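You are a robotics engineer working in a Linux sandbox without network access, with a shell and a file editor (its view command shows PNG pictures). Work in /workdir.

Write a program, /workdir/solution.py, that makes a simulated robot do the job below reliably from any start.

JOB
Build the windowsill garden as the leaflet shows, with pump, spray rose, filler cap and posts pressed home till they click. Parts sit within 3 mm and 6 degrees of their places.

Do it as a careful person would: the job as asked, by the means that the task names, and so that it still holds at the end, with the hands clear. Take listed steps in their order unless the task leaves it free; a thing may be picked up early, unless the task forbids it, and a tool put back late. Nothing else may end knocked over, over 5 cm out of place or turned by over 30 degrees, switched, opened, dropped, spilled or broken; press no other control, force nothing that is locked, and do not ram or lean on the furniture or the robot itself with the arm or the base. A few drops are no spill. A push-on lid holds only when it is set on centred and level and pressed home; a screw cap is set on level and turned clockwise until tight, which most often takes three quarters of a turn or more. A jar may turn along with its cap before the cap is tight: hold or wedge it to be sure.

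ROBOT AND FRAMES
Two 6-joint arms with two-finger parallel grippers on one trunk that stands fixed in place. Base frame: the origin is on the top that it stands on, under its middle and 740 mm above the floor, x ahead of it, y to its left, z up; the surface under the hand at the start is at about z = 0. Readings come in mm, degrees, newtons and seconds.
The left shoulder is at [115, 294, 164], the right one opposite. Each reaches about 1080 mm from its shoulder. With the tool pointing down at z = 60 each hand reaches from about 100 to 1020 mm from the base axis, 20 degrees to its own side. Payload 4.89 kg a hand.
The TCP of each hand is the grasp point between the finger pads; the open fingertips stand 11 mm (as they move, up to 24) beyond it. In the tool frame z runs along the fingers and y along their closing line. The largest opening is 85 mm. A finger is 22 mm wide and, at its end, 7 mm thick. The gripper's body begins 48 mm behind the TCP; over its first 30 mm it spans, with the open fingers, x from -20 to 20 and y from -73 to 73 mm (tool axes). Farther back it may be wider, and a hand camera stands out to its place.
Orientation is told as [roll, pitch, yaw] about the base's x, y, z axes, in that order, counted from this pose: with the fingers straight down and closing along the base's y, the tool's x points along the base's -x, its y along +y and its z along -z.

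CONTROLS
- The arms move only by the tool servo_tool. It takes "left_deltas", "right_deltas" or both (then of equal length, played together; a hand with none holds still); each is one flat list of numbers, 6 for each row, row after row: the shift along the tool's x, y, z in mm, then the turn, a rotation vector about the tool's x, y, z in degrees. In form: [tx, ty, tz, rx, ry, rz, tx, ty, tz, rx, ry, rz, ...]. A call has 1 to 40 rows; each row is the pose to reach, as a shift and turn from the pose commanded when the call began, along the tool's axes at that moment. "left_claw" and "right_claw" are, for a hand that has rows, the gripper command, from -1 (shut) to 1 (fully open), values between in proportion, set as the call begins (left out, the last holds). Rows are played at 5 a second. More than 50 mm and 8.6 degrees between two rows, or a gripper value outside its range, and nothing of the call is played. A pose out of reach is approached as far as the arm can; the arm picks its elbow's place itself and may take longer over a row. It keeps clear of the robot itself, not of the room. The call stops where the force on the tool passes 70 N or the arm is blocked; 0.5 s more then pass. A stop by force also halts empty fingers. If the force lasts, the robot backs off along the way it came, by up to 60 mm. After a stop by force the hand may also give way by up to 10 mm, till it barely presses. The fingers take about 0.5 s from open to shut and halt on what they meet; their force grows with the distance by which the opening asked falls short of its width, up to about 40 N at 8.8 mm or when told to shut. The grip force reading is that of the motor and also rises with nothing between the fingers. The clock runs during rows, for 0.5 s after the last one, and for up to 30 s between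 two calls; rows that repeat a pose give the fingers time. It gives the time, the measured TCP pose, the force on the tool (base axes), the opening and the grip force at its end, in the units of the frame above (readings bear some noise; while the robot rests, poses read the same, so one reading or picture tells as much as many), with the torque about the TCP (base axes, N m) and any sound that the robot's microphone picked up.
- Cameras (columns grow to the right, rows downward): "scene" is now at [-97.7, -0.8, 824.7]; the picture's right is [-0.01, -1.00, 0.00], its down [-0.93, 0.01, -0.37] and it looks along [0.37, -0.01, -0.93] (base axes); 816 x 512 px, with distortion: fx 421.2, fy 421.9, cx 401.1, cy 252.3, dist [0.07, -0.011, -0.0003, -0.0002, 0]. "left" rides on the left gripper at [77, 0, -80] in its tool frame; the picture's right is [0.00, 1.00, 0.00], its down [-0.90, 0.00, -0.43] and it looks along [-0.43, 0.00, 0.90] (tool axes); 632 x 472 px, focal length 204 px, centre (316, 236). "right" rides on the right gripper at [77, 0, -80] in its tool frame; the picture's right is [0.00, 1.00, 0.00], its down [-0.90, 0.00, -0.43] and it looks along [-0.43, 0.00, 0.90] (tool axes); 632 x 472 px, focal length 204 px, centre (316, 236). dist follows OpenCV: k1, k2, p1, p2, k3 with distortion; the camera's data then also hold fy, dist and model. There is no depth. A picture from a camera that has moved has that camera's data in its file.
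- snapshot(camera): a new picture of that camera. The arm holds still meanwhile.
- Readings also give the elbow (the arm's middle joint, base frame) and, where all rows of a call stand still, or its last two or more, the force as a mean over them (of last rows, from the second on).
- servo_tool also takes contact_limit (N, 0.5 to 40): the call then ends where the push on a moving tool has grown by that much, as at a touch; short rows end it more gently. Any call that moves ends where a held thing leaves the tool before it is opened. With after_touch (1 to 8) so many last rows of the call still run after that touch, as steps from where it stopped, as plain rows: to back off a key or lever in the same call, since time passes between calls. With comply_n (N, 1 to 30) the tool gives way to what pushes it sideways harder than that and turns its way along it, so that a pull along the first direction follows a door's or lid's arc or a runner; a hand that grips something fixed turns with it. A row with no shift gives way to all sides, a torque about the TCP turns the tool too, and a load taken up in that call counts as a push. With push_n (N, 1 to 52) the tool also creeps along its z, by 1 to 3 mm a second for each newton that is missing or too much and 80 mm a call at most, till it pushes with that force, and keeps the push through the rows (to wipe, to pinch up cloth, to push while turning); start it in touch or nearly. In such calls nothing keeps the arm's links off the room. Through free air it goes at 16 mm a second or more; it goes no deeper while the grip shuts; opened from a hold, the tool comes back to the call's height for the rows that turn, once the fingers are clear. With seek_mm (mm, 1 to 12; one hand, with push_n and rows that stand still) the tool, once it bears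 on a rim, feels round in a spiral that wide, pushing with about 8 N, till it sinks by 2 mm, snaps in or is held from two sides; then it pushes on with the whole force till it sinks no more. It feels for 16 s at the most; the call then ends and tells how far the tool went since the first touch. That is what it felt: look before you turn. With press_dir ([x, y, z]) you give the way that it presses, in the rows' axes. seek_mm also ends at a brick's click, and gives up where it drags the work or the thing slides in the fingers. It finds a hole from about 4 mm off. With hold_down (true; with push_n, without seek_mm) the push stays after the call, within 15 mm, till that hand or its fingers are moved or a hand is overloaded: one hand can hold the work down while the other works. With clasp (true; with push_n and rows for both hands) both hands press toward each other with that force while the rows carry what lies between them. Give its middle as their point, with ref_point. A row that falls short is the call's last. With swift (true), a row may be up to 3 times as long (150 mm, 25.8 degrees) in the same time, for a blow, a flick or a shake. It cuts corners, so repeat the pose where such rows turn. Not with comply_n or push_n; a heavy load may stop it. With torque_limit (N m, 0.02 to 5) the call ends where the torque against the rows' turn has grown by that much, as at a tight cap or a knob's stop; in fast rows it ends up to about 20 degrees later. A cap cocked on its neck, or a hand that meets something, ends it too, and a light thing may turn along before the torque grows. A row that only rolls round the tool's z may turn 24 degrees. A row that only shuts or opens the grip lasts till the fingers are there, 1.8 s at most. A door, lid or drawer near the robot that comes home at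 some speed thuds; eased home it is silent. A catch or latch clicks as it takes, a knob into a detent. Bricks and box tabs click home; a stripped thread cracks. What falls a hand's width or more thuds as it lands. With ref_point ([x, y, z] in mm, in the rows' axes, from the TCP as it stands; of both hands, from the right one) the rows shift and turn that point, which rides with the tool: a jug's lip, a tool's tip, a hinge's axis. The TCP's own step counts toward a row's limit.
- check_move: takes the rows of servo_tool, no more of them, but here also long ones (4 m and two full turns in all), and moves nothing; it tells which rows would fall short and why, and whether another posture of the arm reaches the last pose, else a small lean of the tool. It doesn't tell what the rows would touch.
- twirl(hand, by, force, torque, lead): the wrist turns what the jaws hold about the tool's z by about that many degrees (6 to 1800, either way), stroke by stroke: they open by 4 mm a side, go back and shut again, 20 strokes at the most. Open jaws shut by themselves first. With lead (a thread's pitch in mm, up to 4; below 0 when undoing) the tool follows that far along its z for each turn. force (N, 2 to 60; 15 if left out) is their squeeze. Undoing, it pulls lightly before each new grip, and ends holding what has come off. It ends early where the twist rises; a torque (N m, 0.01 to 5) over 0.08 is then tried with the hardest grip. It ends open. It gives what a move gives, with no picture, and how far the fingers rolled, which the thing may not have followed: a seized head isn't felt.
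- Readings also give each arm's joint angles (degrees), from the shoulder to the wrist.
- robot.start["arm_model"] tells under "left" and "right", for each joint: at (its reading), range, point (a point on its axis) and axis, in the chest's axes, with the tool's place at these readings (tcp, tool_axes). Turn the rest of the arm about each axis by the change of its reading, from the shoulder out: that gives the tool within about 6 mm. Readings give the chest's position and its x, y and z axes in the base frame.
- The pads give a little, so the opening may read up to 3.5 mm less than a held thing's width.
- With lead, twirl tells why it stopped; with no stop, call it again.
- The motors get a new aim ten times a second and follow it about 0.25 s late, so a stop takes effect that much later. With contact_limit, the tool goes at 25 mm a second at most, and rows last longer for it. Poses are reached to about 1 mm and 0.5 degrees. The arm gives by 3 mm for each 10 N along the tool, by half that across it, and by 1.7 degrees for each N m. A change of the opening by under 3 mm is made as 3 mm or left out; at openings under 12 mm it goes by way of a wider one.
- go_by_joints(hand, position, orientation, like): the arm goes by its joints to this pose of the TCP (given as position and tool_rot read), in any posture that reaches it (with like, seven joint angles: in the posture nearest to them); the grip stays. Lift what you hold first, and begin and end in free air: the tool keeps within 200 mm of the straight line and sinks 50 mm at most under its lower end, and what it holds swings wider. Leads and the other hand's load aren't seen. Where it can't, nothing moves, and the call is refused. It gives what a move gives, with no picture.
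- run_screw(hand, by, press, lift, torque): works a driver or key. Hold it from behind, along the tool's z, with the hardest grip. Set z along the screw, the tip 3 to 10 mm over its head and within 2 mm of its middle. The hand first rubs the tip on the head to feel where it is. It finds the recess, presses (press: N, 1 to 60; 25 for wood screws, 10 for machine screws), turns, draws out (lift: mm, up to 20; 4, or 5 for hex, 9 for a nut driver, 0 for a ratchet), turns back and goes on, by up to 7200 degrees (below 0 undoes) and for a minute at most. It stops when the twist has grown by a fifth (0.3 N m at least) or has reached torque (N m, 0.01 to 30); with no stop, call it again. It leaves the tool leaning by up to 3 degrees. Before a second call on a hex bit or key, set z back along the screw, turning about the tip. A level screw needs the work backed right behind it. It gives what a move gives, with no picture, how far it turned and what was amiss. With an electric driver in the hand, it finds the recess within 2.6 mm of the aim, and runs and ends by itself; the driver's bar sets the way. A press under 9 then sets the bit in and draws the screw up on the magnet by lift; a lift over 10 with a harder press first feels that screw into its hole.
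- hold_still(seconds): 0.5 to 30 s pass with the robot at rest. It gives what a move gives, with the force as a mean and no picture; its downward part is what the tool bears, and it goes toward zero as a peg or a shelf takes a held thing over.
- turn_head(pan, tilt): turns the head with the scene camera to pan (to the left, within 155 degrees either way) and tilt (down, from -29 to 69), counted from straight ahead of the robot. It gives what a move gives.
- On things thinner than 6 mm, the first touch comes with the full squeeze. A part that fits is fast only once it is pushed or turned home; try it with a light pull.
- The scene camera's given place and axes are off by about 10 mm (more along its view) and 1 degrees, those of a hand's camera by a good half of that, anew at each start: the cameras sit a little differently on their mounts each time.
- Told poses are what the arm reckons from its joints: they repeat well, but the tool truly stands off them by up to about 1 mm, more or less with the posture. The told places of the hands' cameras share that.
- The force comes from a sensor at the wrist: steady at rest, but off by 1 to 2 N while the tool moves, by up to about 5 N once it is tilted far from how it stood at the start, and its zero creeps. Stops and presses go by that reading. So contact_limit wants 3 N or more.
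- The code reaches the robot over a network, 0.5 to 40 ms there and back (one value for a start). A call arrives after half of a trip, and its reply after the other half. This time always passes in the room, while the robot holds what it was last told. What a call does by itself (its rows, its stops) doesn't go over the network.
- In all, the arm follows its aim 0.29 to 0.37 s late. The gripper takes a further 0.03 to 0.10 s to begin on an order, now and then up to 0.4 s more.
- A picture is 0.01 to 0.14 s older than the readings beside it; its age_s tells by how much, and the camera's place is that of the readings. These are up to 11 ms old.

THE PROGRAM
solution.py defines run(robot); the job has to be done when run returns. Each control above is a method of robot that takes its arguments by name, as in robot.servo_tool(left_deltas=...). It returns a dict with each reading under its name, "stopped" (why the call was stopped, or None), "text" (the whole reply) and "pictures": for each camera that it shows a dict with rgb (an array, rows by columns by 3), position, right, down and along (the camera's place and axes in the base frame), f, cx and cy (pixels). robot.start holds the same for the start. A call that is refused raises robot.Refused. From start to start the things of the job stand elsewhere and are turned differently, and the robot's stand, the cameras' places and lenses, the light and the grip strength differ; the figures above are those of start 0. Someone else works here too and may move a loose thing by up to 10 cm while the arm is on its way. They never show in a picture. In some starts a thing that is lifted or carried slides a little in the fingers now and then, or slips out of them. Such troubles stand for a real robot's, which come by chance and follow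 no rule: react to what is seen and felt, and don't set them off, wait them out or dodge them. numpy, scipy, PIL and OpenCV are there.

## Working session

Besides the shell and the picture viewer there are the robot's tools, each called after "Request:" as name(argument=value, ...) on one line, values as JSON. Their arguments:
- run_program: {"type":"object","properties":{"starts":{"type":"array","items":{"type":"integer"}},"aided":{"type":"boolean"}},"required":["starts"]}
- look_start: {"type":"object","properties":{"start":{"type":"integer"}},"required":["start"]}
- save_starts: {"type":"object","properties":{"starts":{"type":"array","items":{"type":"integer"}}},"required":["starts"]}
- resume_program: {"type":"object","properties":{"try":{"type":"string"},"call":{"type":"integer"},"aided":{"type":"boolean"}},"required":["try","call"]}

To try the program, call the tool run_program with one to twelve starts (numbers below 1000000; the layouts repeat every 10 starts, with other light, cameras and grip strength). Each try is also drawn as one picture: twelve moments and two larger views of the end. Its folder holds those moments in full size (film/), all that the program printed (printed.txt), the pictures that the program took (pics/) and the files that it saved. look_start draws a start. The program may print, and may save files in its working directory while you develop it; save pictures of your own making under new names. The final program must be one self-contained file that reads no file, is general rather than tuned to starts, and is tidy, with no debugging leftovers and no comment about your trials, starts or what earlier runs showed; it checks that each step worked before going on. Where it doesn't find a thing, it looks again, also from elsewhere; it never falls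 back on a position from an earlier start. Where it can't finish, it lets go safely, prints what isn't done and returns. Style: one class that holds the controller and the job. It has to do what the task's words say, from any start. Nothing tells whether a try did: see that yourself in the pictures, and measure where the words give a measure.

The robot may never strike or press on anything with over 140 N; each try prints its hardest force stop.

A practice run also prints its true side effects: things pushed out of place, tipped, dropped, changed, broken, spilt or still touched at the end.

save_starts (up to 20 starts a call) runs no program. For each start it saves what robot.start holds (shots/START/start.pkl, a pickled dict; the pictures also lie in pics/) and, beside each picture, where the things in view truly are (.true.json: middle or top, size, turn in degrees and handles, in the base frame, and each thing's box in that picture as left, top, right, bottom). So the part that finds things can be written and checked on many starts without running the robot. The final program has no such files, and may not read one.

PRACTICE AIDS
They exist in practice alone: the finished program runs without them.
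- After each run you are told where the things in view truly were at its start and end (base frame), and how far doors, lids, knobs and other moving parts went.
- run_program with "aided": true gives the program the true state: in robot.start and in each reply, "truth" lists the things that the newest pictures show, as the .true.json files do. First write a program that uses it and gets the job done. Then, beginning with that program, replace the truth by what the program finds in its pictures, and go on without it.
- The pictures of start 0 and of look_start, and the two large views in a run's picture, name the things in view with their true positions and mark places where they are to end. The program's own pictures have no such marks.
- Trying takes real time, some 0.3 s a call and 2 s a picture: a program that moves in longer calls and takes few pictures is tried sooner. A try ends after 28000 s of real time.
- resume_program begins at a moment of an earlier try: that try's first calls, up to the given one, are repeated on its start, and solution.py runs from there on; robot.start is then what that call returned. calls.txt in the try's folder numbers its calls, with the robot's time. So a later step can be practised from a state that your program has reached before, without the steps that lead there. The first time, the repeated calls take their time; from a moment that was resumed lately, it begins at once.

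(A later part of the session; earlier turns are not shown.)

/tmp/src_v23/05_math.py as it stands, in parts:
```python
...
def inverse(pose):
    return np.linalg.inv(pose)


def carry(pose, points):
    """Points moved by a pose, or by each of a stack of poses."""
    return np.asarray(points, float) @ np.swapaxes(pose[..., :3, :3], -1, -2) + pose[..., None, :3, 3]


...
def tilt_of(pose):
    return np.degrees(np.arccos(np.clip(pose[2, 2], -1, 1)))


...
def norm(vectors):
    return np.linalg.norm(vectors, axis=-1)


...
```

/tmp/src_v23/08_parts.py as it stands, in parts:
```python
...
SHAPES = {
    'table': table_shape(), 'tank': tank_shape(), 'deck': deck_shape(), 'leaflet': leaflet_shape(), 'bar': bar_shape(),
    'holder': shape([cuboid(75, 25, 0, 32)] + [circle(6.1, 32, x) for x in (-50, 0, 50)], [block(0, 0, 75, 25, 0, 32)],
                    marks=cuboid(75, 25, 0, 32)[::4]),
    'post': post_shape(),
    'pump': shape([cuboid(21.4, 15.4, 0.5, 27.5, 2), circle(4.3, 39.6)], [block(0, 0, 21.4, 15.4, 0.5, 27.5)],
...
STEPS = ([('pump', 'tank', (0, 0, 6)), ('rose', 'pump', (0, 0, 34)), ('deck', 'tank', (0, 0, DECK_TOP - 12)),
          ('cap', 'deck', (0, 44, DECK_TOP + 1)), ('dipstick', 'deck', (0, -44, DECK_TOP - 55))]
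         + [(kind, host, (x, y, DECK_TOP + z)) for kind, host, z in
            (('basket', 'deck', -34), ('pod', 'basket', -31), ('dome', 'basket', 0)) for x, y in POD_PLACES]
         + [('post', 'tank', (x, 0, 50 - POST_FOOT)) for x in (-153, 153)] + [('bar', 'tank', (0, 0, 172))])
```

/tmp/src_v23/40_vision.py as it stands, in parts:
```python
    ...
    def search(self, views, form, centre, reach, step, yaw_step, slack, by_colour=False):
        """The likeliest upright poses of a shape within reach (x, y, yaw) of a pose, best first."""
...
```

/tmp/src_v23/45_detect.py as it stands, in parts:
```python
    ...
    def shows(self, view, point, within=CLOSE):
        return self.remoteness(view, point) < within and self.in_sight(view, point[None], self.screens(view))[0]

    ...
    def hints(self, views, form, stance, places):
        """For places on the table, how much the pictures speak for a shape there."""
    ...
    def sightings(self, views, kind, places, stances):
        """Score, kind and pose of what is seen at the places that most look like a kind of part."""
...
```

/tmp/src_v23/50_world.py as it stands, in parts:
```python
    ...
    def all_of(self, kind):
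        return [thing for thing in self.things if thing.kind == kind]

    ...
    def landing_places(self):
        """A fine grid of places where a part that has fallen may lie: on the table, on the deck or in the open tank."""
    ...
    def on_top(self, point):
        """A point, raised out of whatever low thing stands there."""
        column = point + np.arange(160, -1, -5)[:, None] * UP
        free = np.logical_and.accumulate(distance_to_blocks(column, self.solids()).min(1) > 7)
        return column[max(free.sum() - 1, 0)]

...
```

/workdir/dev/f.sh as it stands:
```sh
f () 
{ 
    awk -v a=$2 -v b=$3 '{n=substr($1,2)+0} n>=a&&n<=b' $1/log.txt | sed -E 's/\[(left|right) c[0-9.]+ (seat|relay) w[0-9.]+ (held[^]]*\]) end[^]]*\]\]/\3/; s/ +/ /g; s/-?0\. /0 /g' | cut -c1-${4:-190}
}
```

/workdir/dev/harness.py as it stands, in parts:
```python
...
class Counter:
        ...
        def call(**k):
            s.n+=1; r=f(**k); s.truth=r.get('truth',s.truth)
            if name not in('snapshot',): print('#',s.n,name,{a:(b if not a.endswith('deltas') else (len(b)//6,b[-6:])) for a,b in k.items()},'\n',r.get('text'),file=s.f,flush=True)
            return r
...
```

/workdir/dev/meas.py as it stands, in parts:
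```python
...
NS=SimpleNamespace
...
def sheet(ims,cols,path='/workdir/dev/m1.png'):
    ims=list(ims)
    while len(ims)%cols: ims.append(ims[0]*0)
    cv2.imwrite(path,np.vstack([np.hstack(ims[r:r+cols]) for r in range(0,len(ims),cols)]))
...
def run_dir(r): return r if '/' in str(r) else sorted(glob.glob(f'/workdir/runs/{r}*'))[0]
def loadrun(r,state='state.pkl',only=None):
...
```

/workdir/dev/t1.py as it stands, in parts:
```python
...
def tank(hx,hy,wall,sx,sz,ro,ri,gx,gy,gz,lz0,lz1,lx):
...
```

View /workdir/dev/m1.png

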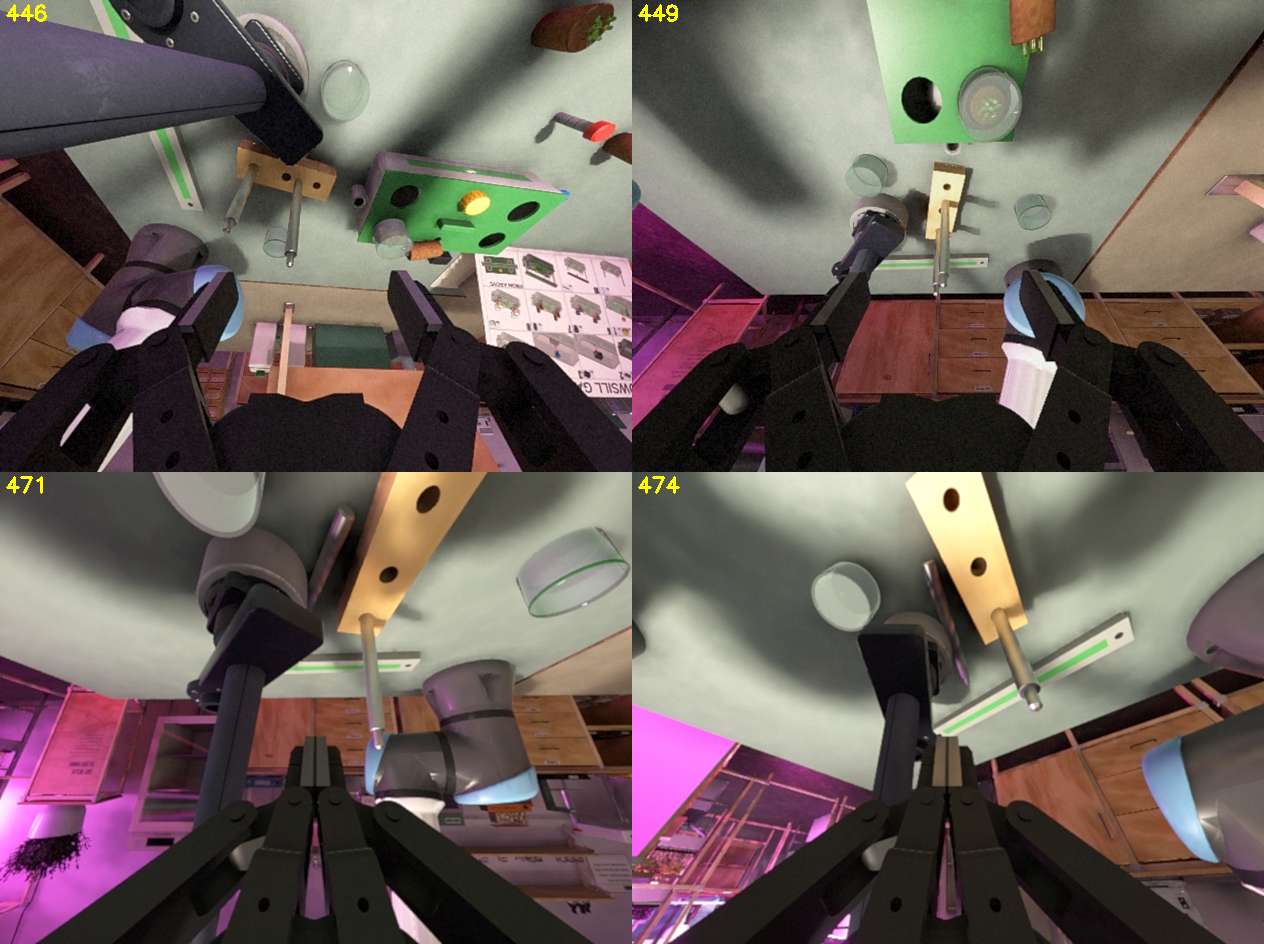

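```bash
cd /workdir/dev && export OMP_NUM_THREADS=1 && cat > t53.py <<'E'
from meas import *
# usage: scale cols run:call[,call..] ...  -> upper 2/3 of pictures
sc=float(sys.argv[1]); cols=int(sys.argv[2]); ims=[]
for a in sys.argv[3:]:
    run,cs=a.split(':'); g,V=loadrun(run,only=lambda v:False); want=[min(V,key=lambda v:abs(v.call-int(c))).index for c in cs.split(',')]
    g,V=loadrun(run,only=lambda v:v.index in want)
    for k in want:
        v=V[k]; im=((v.rgb[:340,:,::-1]/255.)**0.8*255).astype(np.uint8)[::-1,::-1]; im=cv2.resize(im,None,fx=sc,fy=sc,interpolation=cv2.INTER_AREA)
        cv2.putText(im,f'{run[-2:]}:{v.call} v{k}',(5,20),0,0.55,(0,255,255),2); ims.append(im)
sheet(ims,cols)
E
python3 t53.py 0.7 3 024_start60:452,455,458 024_start64:630,634,640 024_start68:446,450,456 024_start63:447,451,457
```

```text
(no output)
```

View /workdir/dev/m1.png

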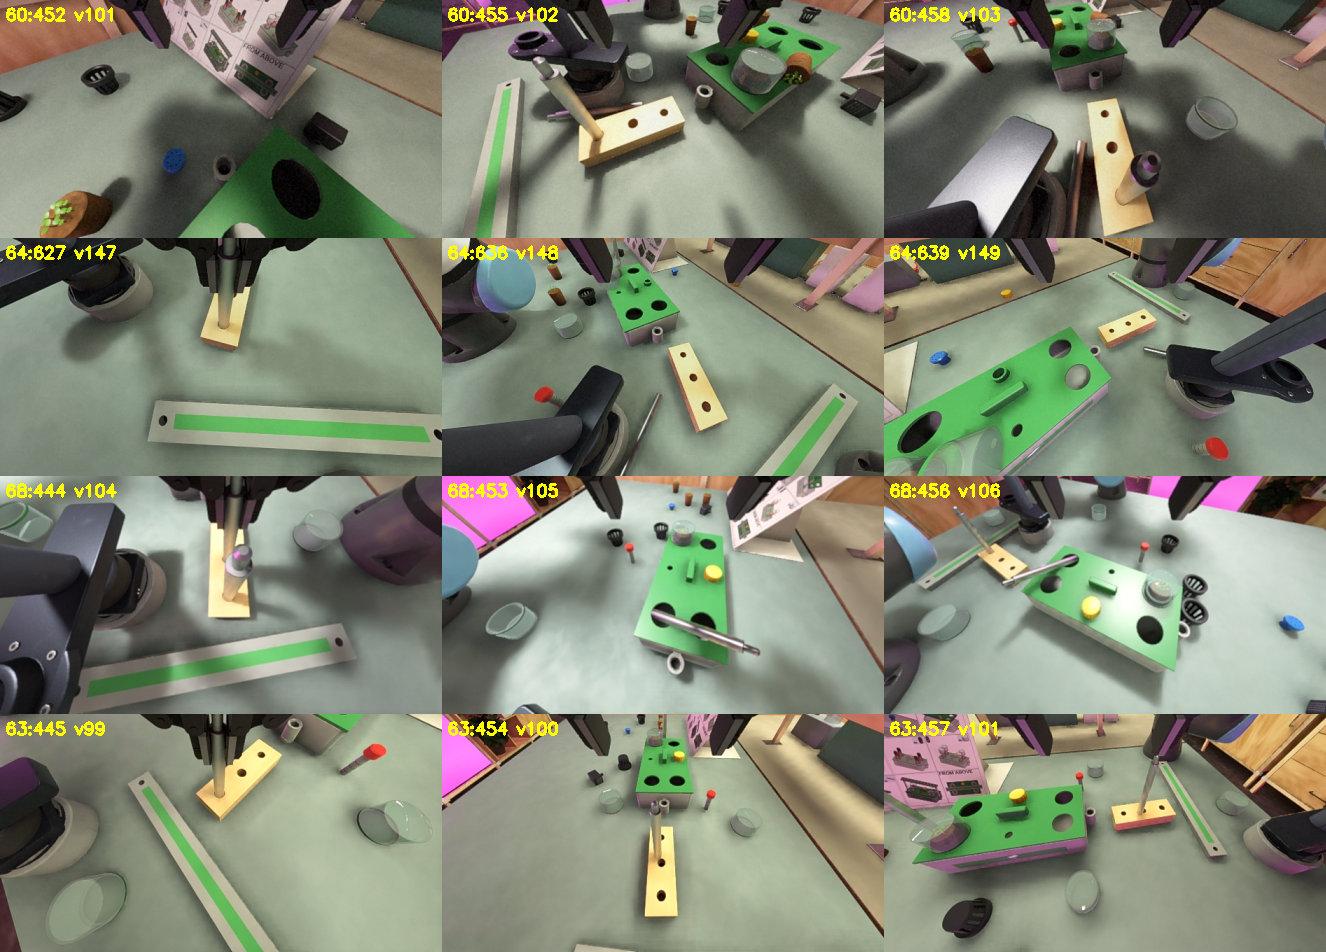

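```bash
cd /workdir/dev && sed -n 83,110p meas.py; cat t47.py; cd ../runs; . ../dev/f.sh; f 024_start68 203 270 170 | grep -v play | head -50
```

```text
def loadrun(r,state='state.pkl',only=None):
    import harness
    r=run_dir(r); V=[]; f=open(r+'/views.seq','rb'); P=sorted([p for p in glob.glob(r+'/pics/*.png') if '/000_' not in p],key=lambda p:int(p.split('/')[-1].split('_')[0]))
    while True:
        try: d=pickle.load(f)
        except EOFError: break
        v=NS(**d)
        if only is None or only(v): v.rgb=cv2.imread(P[len(V)])[:,:,::-1].copy()
        V.append(v)
    d=pickle.load(open(r+'/'+state,'rb')); g=GardenBuilder(NS(start=d['state'])); harness.restore(g,d)
    return g,V
from meas import *
import time,re
r='021_start42'
g,V=loadrun(r,'state13.pkl',only=lambda v:v.tag=='look_at' and 1101<v.call<1935)
groups=[]
for u,v in zip(V,V[1:]):
    if v.rgb is not None:
        if u.rgb is None: groups.append([])
        groups[-1].append(v)
f=SHAPES['dome']
for G_ in groups:
  for n in (3,8):
    if n>len(G_): continue
    views=G_[:n]; v=views[0]; t=time.time()
    g.things=[NS(kind=k,form=SHAPES[k],pose=p,seat=np.eye(4) if k in('deck','tank') else None) for k,p in v.things]; g.tank=g.things[0]
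    T={tuple(t['centre']):t['tilt'] for v in views for t in v.truth if 'dome' in t['name'] and all(norm(t['centre']-carry(d.pose,[f.middle])[0])>10 for d in g.all_of('dome'))}
    S=g.sightings(views,'dome',g.landing_places(),f.stances[:2]); out=[]
    for s,k,q in S:
        m=carry(q,[f.middle])[0]; out.append(f"{s:.2f}{m.round().astype(int)}t{tilt_of(q):.0f}n{sum(g.shows(v,m) for v in views)}"+'*'*any(norm(m-c)<15 for c in T))
    print(v.index,n,T,*out,f'{time.time()-t:.0f}s')
[204 t461] fit basket (v48) moved [-0.01 0.02 0 ] [ 0 0 -0.01] sup 0.56
[204 t461] note_grip <basket [782. 214.1 0.3]> held[ 0 0 -57.9 0 0 0 ] v48 -> None
[206 t465] take <basket [782. 214.1 0.3]> held[ 0 0 -57.9 0 0 0 ] -> True
[208 t469] NOTE let fall at [-97. -34. 151.]
[208 t469] carry_to <basket [782. 214.1 0.3]> held[ 0 0 -57.9 0 0 0 ] -> RAISED
[208 t469] lose <basket [413.5 -56. 0 ]> -> None
[210 t472] recover left -> None
[210 t472] find_small arr(39041, 3) (basket) True -> ()
[213 t475] look_at [413.5 -56. 85. ] 190 -> v49
[213 t475] find_small arr(39041, 3) (basket) True -> ([693.8 144.6 22.4])
[216 t486] look_at [693.8 144.6 57.4] 190 -> v50
[216 t486] find_small arr(39041, 3) (basket) True -> ()
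[219 t497] look_at [413.5 -56. 85. ] 190 -> v51
[219 t497] find_small arr(39041, 3) (basket) True -> ()
[222 t510] look_at [413.5 -56. 85. ] 190 -> v52
[222 t510] in_seats (v49 v50 v51 v52) basket -> ()
[222 t510] leaning (v49 v50 v51 v52) basket [413.5 -56. 85. ] -> ((0.13 basket [ 398.17 -142.85 103.62 -52.79 112.76 23.75]) (0.17 basket [ 421.98 -131.82 63.79 -37.93 26
[222 t510] find_small arr(39041, 3) (basket) True -> ([ 18.9 -96.5 22.4])
[226 t534] look_at [ 18.9 -96.5 22.4] 190 -> v53
[226 t534] find_small arr(39041, 3) (basket) True -> ([ 200.7 -108. 96. ])
[230 t553] look_at [ 200.7 -108. 96. ] 190 -> v54
[230 t553] find_small arr(39041, 3) (basket) True -> ()
[233 t572] look_at [-153.1 304.8 20 ] 330 -> v55
[233 t572] find_small arr(39041, 3) (basket) True -> ()
[236 t590] look_at [-137.6 -346.9 20 ] 330 -> v56
[236 t590] find_small arr(39041, 3) (basket) True -> ()
[240 t614] look_at [294.7 349.9 20 ] 330 -> v57
[240 t614] find_small arr(39041, 3) (basket) True -> ()
[243 t629] look_at [687.6 439.8 20 ] 330 -> v58
[243 t629] find_small arr(39041, 3) (basket) True -> ()
[247 t651] look_at [ 310.1 -301.8 20 ] 330 -> v59
[247 t651] find_small arr(39041, 3) (basket) True -> ()
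[251 t671] look_at [160.5 185.6 20 ] 330 -> v60
[251 t671] find_small arr(39041, 3) (basket) True -> ()
[255 t693] look_at [ 742.8 -107.4 20 ] 330 -> v61
[255 t693] find_small arr(39041, 3) (basket) True -> ()
[260 t718] look_at [-158.1 354.5 20 ] 330 -> v62
[260 t718] find_small arr(39041, 3) (basket) True -> ()
[263 t738] look_at [493.6 370 20 ] 330 -> v63
[263 t738] find_small arr(39041, 3) (basket) True -> ()
[268 t768] look_at [-227.5 46. 20 ] 330 -> v64
[268 t768] hunt (basket) True -> None
[268 t768] seek basket -> None
```

```bash
cd /workdir && sed -n '/def in_sight/,/def calibrate/p' src/40_vision.py | head -170
```

```text
    def in_sight(self, view, points, blocks):
        """Whether points lie in the picture with none of the blocks before them."""
        seen = self.uncovered(view, self.project(view, points))
        if len(blocks) and seen.any():
            eye = self.camera(view)[:3, 3]
            rays = points[seen][:, None] + np.linspace(0.02, 0.9, 28)[:, None] * (eye - points[seen])[:, None]
            near = distance_to_blocks(rays[::6], blocks).min(axis=(0, 1)) < 40
            if near.any():
                seen[seen] = distance_to_blocks(rays, blocks[near]).min(axis=(1, 2)) > 0.0
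        return seen

    def cross_edges(self, view, pose, form, offsets, blocks):
        """The visible edges of a shape, their pixel places and normals, and the picture's slopes across them."""
        edges = self.outline(form, carry(inverse(pose), [self.camera(view)[:3, 3]])[0])
        edges = edges[self.in_sight(view, carry(pose, edges[:, :3]), blocks)]
        pixels = self.project(view, carry(pose, edges[:, :3]))
        along = self.project(view, carry(pose, edges[:, :3] + edges[:, 3:])) - pixels
        along /= np.maximum(norm(along), 1e-6)[:, None]
        across = along[:, ::-1] * [-1, 1]
        places = (pixels[:, None, None] + across[:, None, None] * offsets[:, None, None]
                  + along[:, None, None] * np.array([-1.2, 0, 1.2])[:, None])
        profile = self.sample(self.contrast(view), places).mean(2)
        level = profile[..., 0].mean(1, keepdims=True) + 40
        return edges, pixels, across, norm(profile[:, 2:] - profile[:, :-2]) / level

    def clarity(self, views, pose, form, *ignored):
        """The share of a shape's edges that stand out from their surroundings, however faint they are."""
        offsets = np.arange(-7, 7.1, 0.5)
        slopes = np.concatenate([self.cross_edges(view, pose, form, offsets, self.screens(view, *ignored))[-1]
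                                 for view in views])
        if not len(slopes):
            return 0.0
        near = slopes[:, np.abs(offsets[1:-1]) <= 1].max(1)
        around = np.percentile(slopes[:, np.abs(offsets[1:-1]) >= 2], 60, axis=1)
        return np.clip((near - 1.3 * around) / (0.6 * near + 0.004), 0, 1).sum() / (len(slopes) + 3)

    def match_edges(self, view, pose, form, reach, blocks=()):
        """Looks across each visible edge of a shape for the nearest strong edge in the picture."""
        offsets = np.arange(-reach - 1.5, reach + 1.6, 0.5)
        edges, pixels, across, strength = self.cross_edges(view, pose, form, offsets, blocks)
        before, here, after = strength[:, :-2], strength[:, 1:-1], strength[:, 2:]
        merit = np.where((here >= before) & (here > after), here / (here + 0.08), 0)
        merit = merit * np.exp(-0.5 * (offsets[2:-2] / (0.6 * reach + 0.3)) ** 2)
        rows, best = np.arange(len(edges)), merit.argmax(1)
        before, here, after = before[rows, best], here[rows, best], after[rows, best]
        found = offsets[2:-2][best] + 0.25 * (after - before) / np.maximum(2 * here - before - after, 1e-6)
        weight = np.where(merit[rows, best] > 0, here ** 2 / (here ** 2 + 0.025 ** 2), 0)
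        found = np.where(weight > 0, found, 0)
        return SimpleNamespace(view=view, edges=edges, pixels=pixels + across * found[:, None], across=across,
                               weight=weight, offset=found)

    def trace(self, view, thing):
        """A shape made of those edges of a thing that a picture shows, each set just where it is seen."""
        match = self.match_edges(view, thing.pose, thing.form, 2, self.screens(view, thing))
        camera = inverse(thing.pose) @ self.camera(view)
        depth = (match.edges[:, :3] - camera[:3, 3]) @ camera[:3, 2]
        match.edges[:, :3] += (match.across * (match.offset * depth)[:, None] / view.focal) @ camera[:3, :2].T
        return SimpleNamespace(edges=match.edges[match.weight > 0.4], cones=(), hollow=True)

    def misfit(self, match, pose, camera=None, softness=0.6):
        """Weighted pixel distances to the matched edges, with large ones softened."""
        away = ((self.project(match.view, carry(pose, match.edges[:, :3]), camera) - match.pixels) * match.across).sum(1)
        return np.sign(away) * np.sqrt(match.weight * np.log1p((away / softness) ** 2))

    def fit(self, views, pose, form, spread, reaches=(5, 3, 1.5), ignored=(), frame=None):
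        """Fits a shape's pose to the pictures; also tells the share of its edges that the pictures bear out.

        spread is the doubt about each of the three shifts and turns, in the given frame or at the shape's origin.
        """
        frame = shift(*pose[:3, 3]) if frame is None else frame
        spread, local = np.array(spread, float), inverse(frame) @ pose
        free = np.eye(6)[spread > 0] * spread

        def posed(values):
            return frame @ twist(values @ free) @ local

        def matched(values, reach):
            return [self.match_edges(view, posed(values), form, reach, blocks) for view, blocks in zip(views, screens)]

        values, screens = np.zeros(len(free)), [self.screens(view, *ignored) for view in views]
        for reach in reaches:
            matches = matched(values, reach)
            values = least_squares(lambda trial: np.concatenate(
                [trial] + [self.misfit(match, posed(trial), None, 0.3 * reach) for match in matches]),
                values, max_nfev=12).x
        return posed(values), self.support(matched(values, 1.5))

    def edge_map(self, view, slack):
        """For eight directions, how much more of an edge lies within slack pixels than is usual nearby."""
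        if ('edges', slack) not in view.maps:
            image = cv2.GaussianBlur(self.contrast(view), (0, 0), 0.55)
            level = cv2.blur(image[..., 0], (9, 9)) + 40
            dx, dy = (cv2.Sobel(image, cv2.CV_32F, a, 1 - a, scale=1 / 8) for a in (1, 0))
            xx, xy, yy = (cv2.GaussianBlur((a * b).sum(-1), (0, 0), 0.7) for a, b in ((dx, dx), (dx, dy), (dy, dy)))
            disc = cv2.getStructuringElement(cv2.MORPH_ELLIPSE, (2 * slack + 1,) * 2)
            layers = []
            for angle in np.arange(8) * np.pi / 8:
                cos, sin = float(np.cos(angle)), float(np.sin(angle))
                along = np.sqrt(np.maximum(cos * cos * xx + 2 * cos * sin * xy + sin * sin * yy, 0))
                across = np.sqrt(np.maximum(xx + yy - along ** 2, 0))
                strength = np.maximum(across - 1.5 * along, 0) / level
                layer = cv2.dilate(strength / (strength + 0.015), disc)
                layers.append(layer - 0.7 * cv2.GaussianBlur(layer, (0, 0), 5 + slack))
            view.maps['edges', slack] = (np.array(layers) * 125).astype(np.int8)
        return view.maps['edges', slack]

    def edge_evidence(self, view, poses, edges, slack):
        """For each pose, the summed edge strength along the given edges and the number of them in the picture."""
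        total, count = [], []
        layers = self.edge_map(view, slack)
        for first in range(0, len(poses), 4000):
            some = poses[first:first + 4000]
            pixels = self.project(view, carry(some, edges[:, :3]))
            along = self.project(view, carry(some, edges[:, :3] + edges[:, 3:])) - pixels
            layer = np.rint(np.arctan2(along[..., 1], along[..., 0]) * 8 / np.pi).astype(int) % 8
            seen = self.uncovered(view, pixels)
            column, row = np.moveaxis(np.rint(pixels * seen[..., None]).astype(int), -1, 0)
            total.append((layers[layer, row, column] * seen).sum(1, dtype=float) / 125)
            count.append(seen.sum(1))
        return np.concatenate(total), np.concatenate(count)

    def rate(self, views, poses, edges, slack):
        total, count = np.sum([self.edge_evidence(view, poses, edges, slack) for view in views], 0)
        return total / (count + 0.7 * len(edges))

    def search(self, views, form, centre, reach, step, yaw_step, slack, by_colour=False):
        """The likeliest upright poses of a shape within reach (x, y, yaw) of a pose, best first."""
        def around(pose, halves, steps):
            axes = [np.arange(-int(half / by), int(half / by) + 1) * by for half, by in zip(halves, steps)]
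            return pose @ flat_poses(*[axis.ravel() for axis in np.meshgrid(*axes)])

        steps = np.array([step, step, yaw_step])
        poses = around(centre, reach, steps)
        if by_colour:
            spots = carry(poses, np.linspace(form.paint.min(0), form.paint.max(0), 7))
            colour = sum(self.sample(self.tint(view, form.colour), self.project(view, spots))
                         * self.uncovered(view, self.project(view, spots)).astype(np.float32) for view in views)
            poses = poses[np.argsort(-np.sqrt(colour).sum(1))[:8000]]
        rating, found = self.rate(views, poses, form.marks, slack), []
        for _ in range(6):
            best = poses[rating.argmax()]
            rating[(norm(poses[:, :2, 3] - best[:2, 3]) < 2.5 * step)
                   & (poses[:, :2, 0] @ best[:2, 0] > np.cos(np.radians(2.5 * yaw_step)))] = -1
            fine = around(best, steps, steps / 3)
            fine_rating = self.rate(views, fine, form.marks, slack - 2)
            found.append((fine_rating.max(), fine[fine_rating.argmax()]))
        return [pose for _, pose in sorted(found, key=lambda one: -one[0])]

    def calibrate(self, views, things, reaches):
```

```bash
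cd /workdir/dev && export OMP_NUM_THREADS=1 && cat > hb.py <<'E'
"""hunt bench: groups of views of each seek"""
from meas import *
import re,time
def hunts(run):
    L=open(run_dir(run)+'/log.txt').read().split('\n'); out=[]; vs=[]; fall=None
    for l in L:
        m=re.search(r'look_at .*-> v(\d+)',l)
        if m: vs.append(int(m.group(1)))
        m=re.search(r' lose <(\w+) \[([^]]*)\]',l)
        if m: fall=np.array(m.group(2).split(),float)
        if ' take <' in l or 'STEP' in l or 'seek_garden' in l: vs=[]
        m=re.search(r' seek (\w+) ->',l)
        if m: out.append((m.group(1),vs,fall)); vs=[]
    return out
def setup(run,vs):
    g,V=loadrun(run,sorted(glob.glob(run_dir(run)+'/state*.pkl'))[0].split('/')[-1],only=lambda v:v.index in vs); views=[V[k] for k in vs]
    g.things=[NS(kind=k,form=SHAPES[k],pose=p,seat=None,fallen=False) for k,p in views[0].things]; g.tank=g.all_of('tank')[0]; g.table=g.all_of('table')[0]
    for t in g.things:
        l=inverse(g.tank.pose)@t.pose
        if t.kind=='tank' or any(n==t.kind and norm(l[:3,3]-P)<6 for n,_,P in STEPS): t.seat=l
    g.views=views; return g,views
def true_of(g,views,kind):
    f=SHAPES[kind]
    T=[(np.array(t['centre']),t['tilt']) for v in views for t in v.truth or [] if t['name'].split()[-1]==kind and all(norm((t['centre']-carry(d.pose,[f.middle])[0])[:2])>12 for d in g.all_of(kind))]
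    return T[-1] if T else (None,None)
RUNS='021_start42 021_start43 021_start45 021_start47 024_start60 024_start62 024_start64 024_start68'.split()
if __name__=='__main__':
  for run in RUNS:
    last=None
    for kind,vs,fall in hunts(run):
        if kind not in sys.argv[1:] or len(vs)<3: continue
        g,views=setup(run,vs[:6]); c,tilt=true_of(g,views,kind)
        if c is None or last is not None and norm(c-last)<3: continue
        last=c; f=SHAPES[kind]; views=views[:4]; P=g.landing_places(); t0=time.time()
        r=np.max([g.hints(views,f,s,P) for s in f.stances],0); near=norm((P-c)[:,:2])<15; rt=r[near].max(initial=-1); rank=0; rr=r.copy()
        while rr.max()>rt and rank<30: rr[norm(P-P[rr.argmax()])<30]=-2; rank+=1
        S=g.sightings(views,kind,P,f.stances[:2 if kind=='dome' else None]); ok=lambda q:norm((carry(q,[f.middle])[0]-c)[:2])<15
        print(run[-2:],kind,f'v{vs[0]}+{len(vs)}',c,f't{tilt} d{norm((c-fall)[:2]):.0f} shows{sum(g.shows(v,g.on_top(c)) for v in views)} hint {rt:.2f}/{r.max():.2f} rank{rank}',
          'true',*[f'{s:.2f}t{tilt_of(q):.0f}' for s,k,q in S if ok(q) and k==kind][:2],'false',*[f'{s:.2f}' for s,k,q in S if not ok(q) and k==kind],flush=True)
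E
(timeout 570 python3 hb.py basket dipstick > /tmp/a.txt 2>&1 & timeout 570 python3 hb.py pod dome > /tmp/b.txt 2>&1; wait); cat /tmp/a.txt /tmp/b.txt
```

```text
42 dipstick v127+3 [259. 105. 108.] t0 d29 shows3 hint 0.98/0.98 rank0 true 0.84t0 false 0.55 0.39 0.45 0.36 0.54
42 basket v154+3 [275. 376.  21.] t77 d77 shows3 hint 1.48/1.48 rank0 true 0.80t75 false
42 basket v167+3 [341. 313.  21.] t77 d16 shows3 hint 1.48/1.48 rank0 true 0.75t75 0.75t75 false 0.39 0.47
43 dipstick v78+3 [ 498. -101.   82.] t85 d44 shows3 hint 0.11/0.98 rank30 true false 0.76 0.50 0.41 0.58 0.37
43 basket v102+4 [768. -94.  21.] t77 d142 shows3 hint 1.48/1.48 rank0 true 0.75t75 0.75t75 false 0.45 0.43
43 basket v116+3 [825.  35.  23.] t180 d68 shows3 hint 1.47/1.47 rank0 true 0.70t180 false
45 dipstick v211+3 [ 195. -198.   35.] t0 d58 shows3 hint 0.98/0.98 rank0 true 0.85t0 false 0.42 0.39 0.37
45 basket v224+3 [443. 148.  62.] t0 d1 shows3 hint 1.48/1.48 rank0 true 0.47t180 false
47 dipstick v79+3 [ 182. -184.    9.] t85 d9 shows3 hint 0.29/0.95 rank13 true false 0.69 0.39 0.49 0.38 0.36
47 dipstick v89+4 [933.  88.   9.] t85 d161 shows3 hint 0.33/0.99 rank15 true false 0.78 0.48 0.38 0.54
47 basket v115+3 [778. 107.  21.] t77 d20 shows3 hint 1.48/1.48 rank0 true 0.82t75 0.82t75 false
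47 basket v121+3 [585. 240.  23.] t180 d181 shows3 hint 1.48/1.48 rank0 true 0.78t180 0.78t180 false 0.41 0.40 0.51
47 basket v145+3 [894.  47.  21.] t77 d166 shows3 hint 1.48/1.48 rank0 true 0.79t75 false
60 basket v58+4 [542. 572.  23.] t180 d196 shows3 hint 1.48/1.48 rank1 true 0.78t180 0.78t180 false 0.39
62 basket v46+3 [425. 408.  23.] t0 d61 shows3 hint 1.48/1.48 rank0 true 0.80t0 0.80t0 false
62 basket v52+3 [365. 169.  96.] t0 d26 shows3 hint 1.48/1.48 rank0 true 0.74t0 false 0.36
64 basket v92+3 [374. 327.  23.] t0 d78 shows3 hint 1.48/1.48 rank0 true 0.79t0 0.79t0 false
68 basket v49+16 [487. -35.  23.] t0 d76 shows1 hint 0.53/1.43 rank30 true false 0.46
42 pod v184+3 [529. 314.  15.] t87 d131 shows3 hint 0.98/0.98 rank0 true 0.85t86 0.87t86 false
42 pod v197+3 [310. 415.  16.] t87 d116 shows3 hint 0.96/0.96 rank0 true 0.77t86 false
42 dome v232+3 [319. 153.  95.] t0 d55 shows3 hint 0.40/0.40 rank0 true 0.90t0 false 0.50 0.41
42 dome v247+5 [ 502. -173.   22.] t180 d293 shows2 hint 0.39/0.39 rank0 true 0.79t0 false 0.50 0.55 0.53 0.52 0.65 0.40 0.64
42 dome v261+16 [-121. -148.   22.] t0 d2 shows3 hint 0.33/0.33 rank0 true 0.54t0 false 0.43 0.35 0.44 0.49
42 dome v280+16 [443. 424.  28.] t90 d98 shows0 hint 0.00/0.41 rank30 true false 0.89 0.61 0.50 0.47 0.47 0.50
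42 dome v302+16 [-121. -148.   22.] t0 d766 shows0 hint 0.00/0.24 rank30 true false 0.47 0.44 0.61 0.45 0.35
42 dome v321+16 [423. 340.  28.] t90 d75 shows1 hint 0.21/0.21 rank0 true 0.76t90 false 0.40
42 dome v341+16 [-121. -148.   22.] t0 d791 shows1 hint 0.40/0.40 rank0 true 0.88t0 false 0.54 0.55 0.53 0.62 0.36
43 pod v140+3 [ 767. -228.   15.] t87 d140 shows3 hint 0.98/0.98 rank1 true 0.83t86 0.83t86 false
43 pod v157+4 [735. 122.  15.] t87 d144 shows3 hint 0.99/0.99 rank0 true 0.82t86 0.84t86 false 0.41 0.41
47 pod v176+3 [745. -95.  15.] t87 d96 shows2 hint 0.98/0.98 rank0 true 0.72t86 false 0.47 0.40
47 pod v193+3 [945.  60.  15.] t87 d156 shows2 hint 0.98/0.98 rank0 true 0.82t86 false 0.39 0.53
47 pod v201+4 [858. 135.  15.] t87 d99 shows4 hint 0.93/0.93 rank0 true 0.62t86 false 0.39
47 pod v216+4 [757. 116.  58.] t87 d32 shows3 hint 0.45/0.85 rank5 true false 0.35 0.39
47 pod v225+16 [908. 139.  15.] t87 d149 shows2 hint 0.00/0.74 rank30 true false
60 pod v72+3 [336.  26.  88.] t87 d59 shows3 hint 0.98/0.98 rank0 true 0.71t86 0.52t86 false
60 dome v85+3 [ 198. -208.   22.] t180 d145 shows3 hint 0.40/0.40 rank0 true 0.88t0 false 0.74 0.60 0.49 0.54 0.40
62 pod v65+3 [431.  99.  89.] t87 d74 shows3 hint 0.98/0.98 rank0 true 0.83t86 0.83t86 false
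62 dome v78+8 [133. 123.  27.] t90 d200 shows2 hint 0.24/0.28 rank11 true false 0.40 0.42 0.47
64 pod v105+3 [488. 340.  16.] t87 d145 shows3 hint 0.98/0.98 rank0 true 0.82t86 false
64 dome v118+3 [294. 155. 101.] t90 d63 shows3 hint 0.38/0.38 rank0 true 0.78t90 false 0.65 0.44 0.45 0.36
64 dome v123+3 [ 267. -167.   22.] t0 d60 shows3 hint 0.36/0.36 rank0 true 0.89t0 false 0.55 0.65 0.42
68 pod v75+5 [414. -56.  74.] t0 d1 shows2 hint -1.00/0.70 rank30 true false 0.37
68 dome v90+5 [120. 202.  22.] t180 d178 shows2 hint 0.40/0.40 rank0 true 0.85t0 false 0.59
```

```bash
cd /workdir/runs; . ../dev/f.sh; f 024_start62 494 592 175 | grep -v "fit \|register" | head -70
```

```text
[494 t1100] look_at [541.6 524.1 6.8] 190 -> v112
[494 t1100] in_seats (v109 v110 v111 v112) post -> ()
[494 t1100] leaning (v109 v110 v111 v112) post [541.6 524.1 6.8] -> ((0.41 post [448.65 565.59 -50.77 14.96 38.23 -21.3 ]) (0.31 post [471.34 558.73 -58.5 9.82 14.45 -56.18]) 
[494 t1100] NOTE found post [538. 522. 7.] tilt90
[494 t1100] find_small arr(38902, 3) (post) True -> ()
[494 t1100] hunt (post) True -> None
[494 t1100] seek post -> None
[496 t1113] play l 3 27.8 {} err [ 0.21 0.48 -0.3 ] F [ 0.53 2.42 -1.17] gap 27.9 0.1 
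[498 t1114] confirm <rose [519.7 545.5 0 ]> (v113) -> True
[498 t1114] confirm <post [616.8 496.7 6.8]> (v113) -> True
[498 t1114] take <post [616.8 496.7 6.8]> held[104.2 0 -86. 0 -60 0 ] -> False
[500 t1120] play l 3 27.8 {} err [-0.54 0.14 0.02] F [ 0.05 -3.16 0.65] gap 27.9 0.2 
[502 t1121] confirm <rose [519.5 545.5 0 ]> (v114) -> True
[502 t1121] confirm <post [612.1 498. 6.8]> (v114) -> True
[502 t1121] take <post [612.1 498. 6.8]> held[ 80 0 -20.5 0 -90 0 ] -> False
[504 t1128] play l 3 42.0 {} err [ 0.31 -0.3 0.22] F [-1.01 1.41 -1.67] gap 42.0 0.1 
[506 t1130] confirm <rose [518.7 545.5 0 ]> (v115) -> True
[508 t1135] play l 18 None {'contact_limit': 4} err [ 0.25 0.51 -0.28] F [ 0.56 -0.33 0.08] gap 42.0 0.1 
[510 t1136] confirm <rose [518.9 545.5 0 ]> (v115 v116) -> True
[512 t1139] play l 3 18 {} err [ 0.37 -0.22 0.02] F [-0.79 0.72 0.6 ] gap 27.3 31.5 
[514 t1140] note_grip <rose [519.1 545.5 -0.1]> held[ 9.8 0.3 -31.7 0 -30 0 ] v117 -> None
[516 t1143] take <rose [519.1 545.5 -0.1]> held[ 9.8 0.3 -31.7 0 -30 0 ] -> True
[517 t1148] carry_to <rose [519.1 545.5 -0.1]> held[ 9.8 0.3 -31.7 0 -30 0 ] -> True
[519 t1149] confirm <basket [426.6 409.4 0 ]> (v118) -> True
[519 t1149] check_grip v118 [0.8 0.8]
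[521 t1157] play l 34 None {'contact_limit': 4} err [-0.41 -0.77 3.92] F [-0.55 -0.75 1.01] gap 27.3 31.6 : the force on the tool changed by as much as 
[522 t1158] play l 3 None {} err [ 0.07 -0.14 2.36] F [-2.05 -0.15 7.41] gap 27.3 31.8 
[522 t1158] lower left [ 410.71 281.27 32.38 -39.02 -145.54 -10.46] 8 -> -0.18
[524 t1161] play l 3 36.0 {} err [-0.03 -0.14 0.5 ] F [-0.58 -0.93 0.77] gap 36.0 0.1 
[526 t1164] set_down <rose [404.2 284.5 0 ]> held[ 9.8 0.3 -31.7 0 -30 0 ] -> True
[528 t1172] play l 3 27.8 {} err [-0.63 0.41 -0.2 ] F [-1.78 4.02 -0.29] gap 27.9 0.0 
[530 t1173] confirm <post [612.1 497.5 6.8]> (v119) -> True
[532 t1179] play l 19 None {'contact_limit': 4} err [0.13 0.18 0.1 ] F [-0.05 0.23 0.47] gap 27.9 0.0 
[534 t1180] confirm <post [612.9 497.4 6.8]> (v119 v120) -> True
[536 t1182] play l 3 3.8 {} err [-0.39 -0.51 0.2 ] F [ 0.45 -0.12 0.1 ] gap 14.1 32.3 
[538 t1184] note_grip <post [613.2 497.3 6.8]> held[ 67.4 0.2 -64.8 -0.1 -60 0 ] v121 -> None
[540 t1187] take <post [613.2 497.3 6.8]> held[ 67.4 0.2 -64.8 -0.1 -60 0 ] -> True
[541 t1195] play l 34 None {} err [-0.58 1.05 1.51] F [ 1.33 -6.08 0.01] gap 14.1 32.3 
[541 t1195] carry_to <post [613.2 497.3 6.8]> held[ 67.4 0.2 -64.8 -0.1 -60 0 ] -> True
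[543 t1196] check_grip v122 [0.59 0.59]
[543 t1196] find_seat v122 <tank [304.8 56.5 0.1]> [153. 0 24. 0 0 90.] -> [184.58 -38.28 24.05 0 0 -51.56]
[544 t1198] play l 5 None {'contact_limit': 5} err [-0.1 0.7 0.01] F [-0.76 -0.53 -0.98] gap 14.1 32.2 
[546 t1198] check_grip v123 [0.69 0.69]
[546 t1198] find_seat v123 <tank [304.8 56.5 0.1]> [153. 0 24. 0 0 90.] -> [184.68 -38.88 24.05 0 0 -51.56]
[547 t1200] play l 5 None {'contact_limit': 5} err [ 0.5 -0.5 0.01] F [-0.38 -0.3 0.18] gap 14.1 32.2 
[549 t1202] check_grip v124 [0.62 0.62]
[551 t1208] play l 22 None {'contact_limit': 4} err [-0.1 0.3 3.81] F [0.76 1.15 1.65] gap 14.1 32.4 : the force on the tool changed by as much as 
[552 t1209] play l 3 None {} err [0.25 0.03 2.48] F [1.06 1.05 7.55] gap 14.1 32.5 
[552 t1209] lower left [ 198.4 -56.6 114.79 -53.32 -110.5 -30.88] 26.00 -> -0.19
[553 t1210] play l 3 None {} err [0.25 0.03 4.28] F [ 0.46 1.25 13.85] gap 14.1 32.6 
[554 t1211] play l 3 None {} err [ 0.35 -0.07 6.18] F [ 0.56 1.25 20.95] gap 14.1 32.8 
[555 t1213] play l 3 None {} err [0.15 0.03 6.18] F [ 1.06 1.15 21.35] gap 14.1 33.1 
[556 t1214] play l 3 None {} err [0.25 0.03 5.78] F [ 0.76 0.45 21.75] gap 13.5 33.0 
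[556 t1214] press left 28 112.29 -> None
[558 t1217] play l 3 21.8 {} err [0.05 0.13 0.7 ] F [1.19 0.46 0.83] gap 21.6 0.0 
[561 t1222] play l 3 0 {} err [-0.05 0.93 0.8 ] F [ 1.27 -0.4 0.08] gap 0.0 31.1 
[566 t1234] play l 29 None {'contact_limit': 4} err [ 0.07 -0.6 0.34] F [-0.35 -0.2 1.03] gap 0.0 32.3 
[566 t1234] lower left [183.93 -38.3 209.86 77.87 162.28 0 ] 5 -> -3.66
[567 t1236] press left 52 204.86 -> None
[569 t1239] push_on left <post [183.9 -38.3 24.6]> 52 -> -3.66
[569 t1239] insert <post [183.9 -38.3 24.6]> held[ 67.4 0.2 -64.8 -0.1 -60 0 ] <tank [304.2 56.9 0.6]> [153. 0 24. 0 0 90.] -> False
[571 t1244] play l 3 27.8 {} err [ 0.17 -0.5 0.29] F [-0.77 -0.33 0.86] gap 27.9 0.2 
[573 t1245] lose <post [183.9 -38.3 24.6]> -> None
[573 t1245] confirm <post [183.9 -38.3 24.6]> (v126) -> False
[573 t1245] take <post [183.9 -38.3 24.6]> held[ 0 0 -138.5 0 0 0 ] -> False
[576 t1250] look_at [183.9 -38.3 109.5] 300 -> v127
[579 t1256] look_at [183.9 -38.3 109.5] 300 -> v128
[579 t1256] confirm <holder [ 107.4 -141.2 0 ]> (v128) 0.60 -> True
[579 t1256] find_small arr(38897, 3) (post) True -> ([-18.8 114.1 6.8])
[582 t1267] look_at [-18.8 114.1 6.8] 190 -> v129
```

```bash
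cd /workdir/dev && export OMP_NUM_THREADS=1 && python3 t53.py 0.75 3 024_start62:530,538,549,563,573,576
```

```text
(no output)
```

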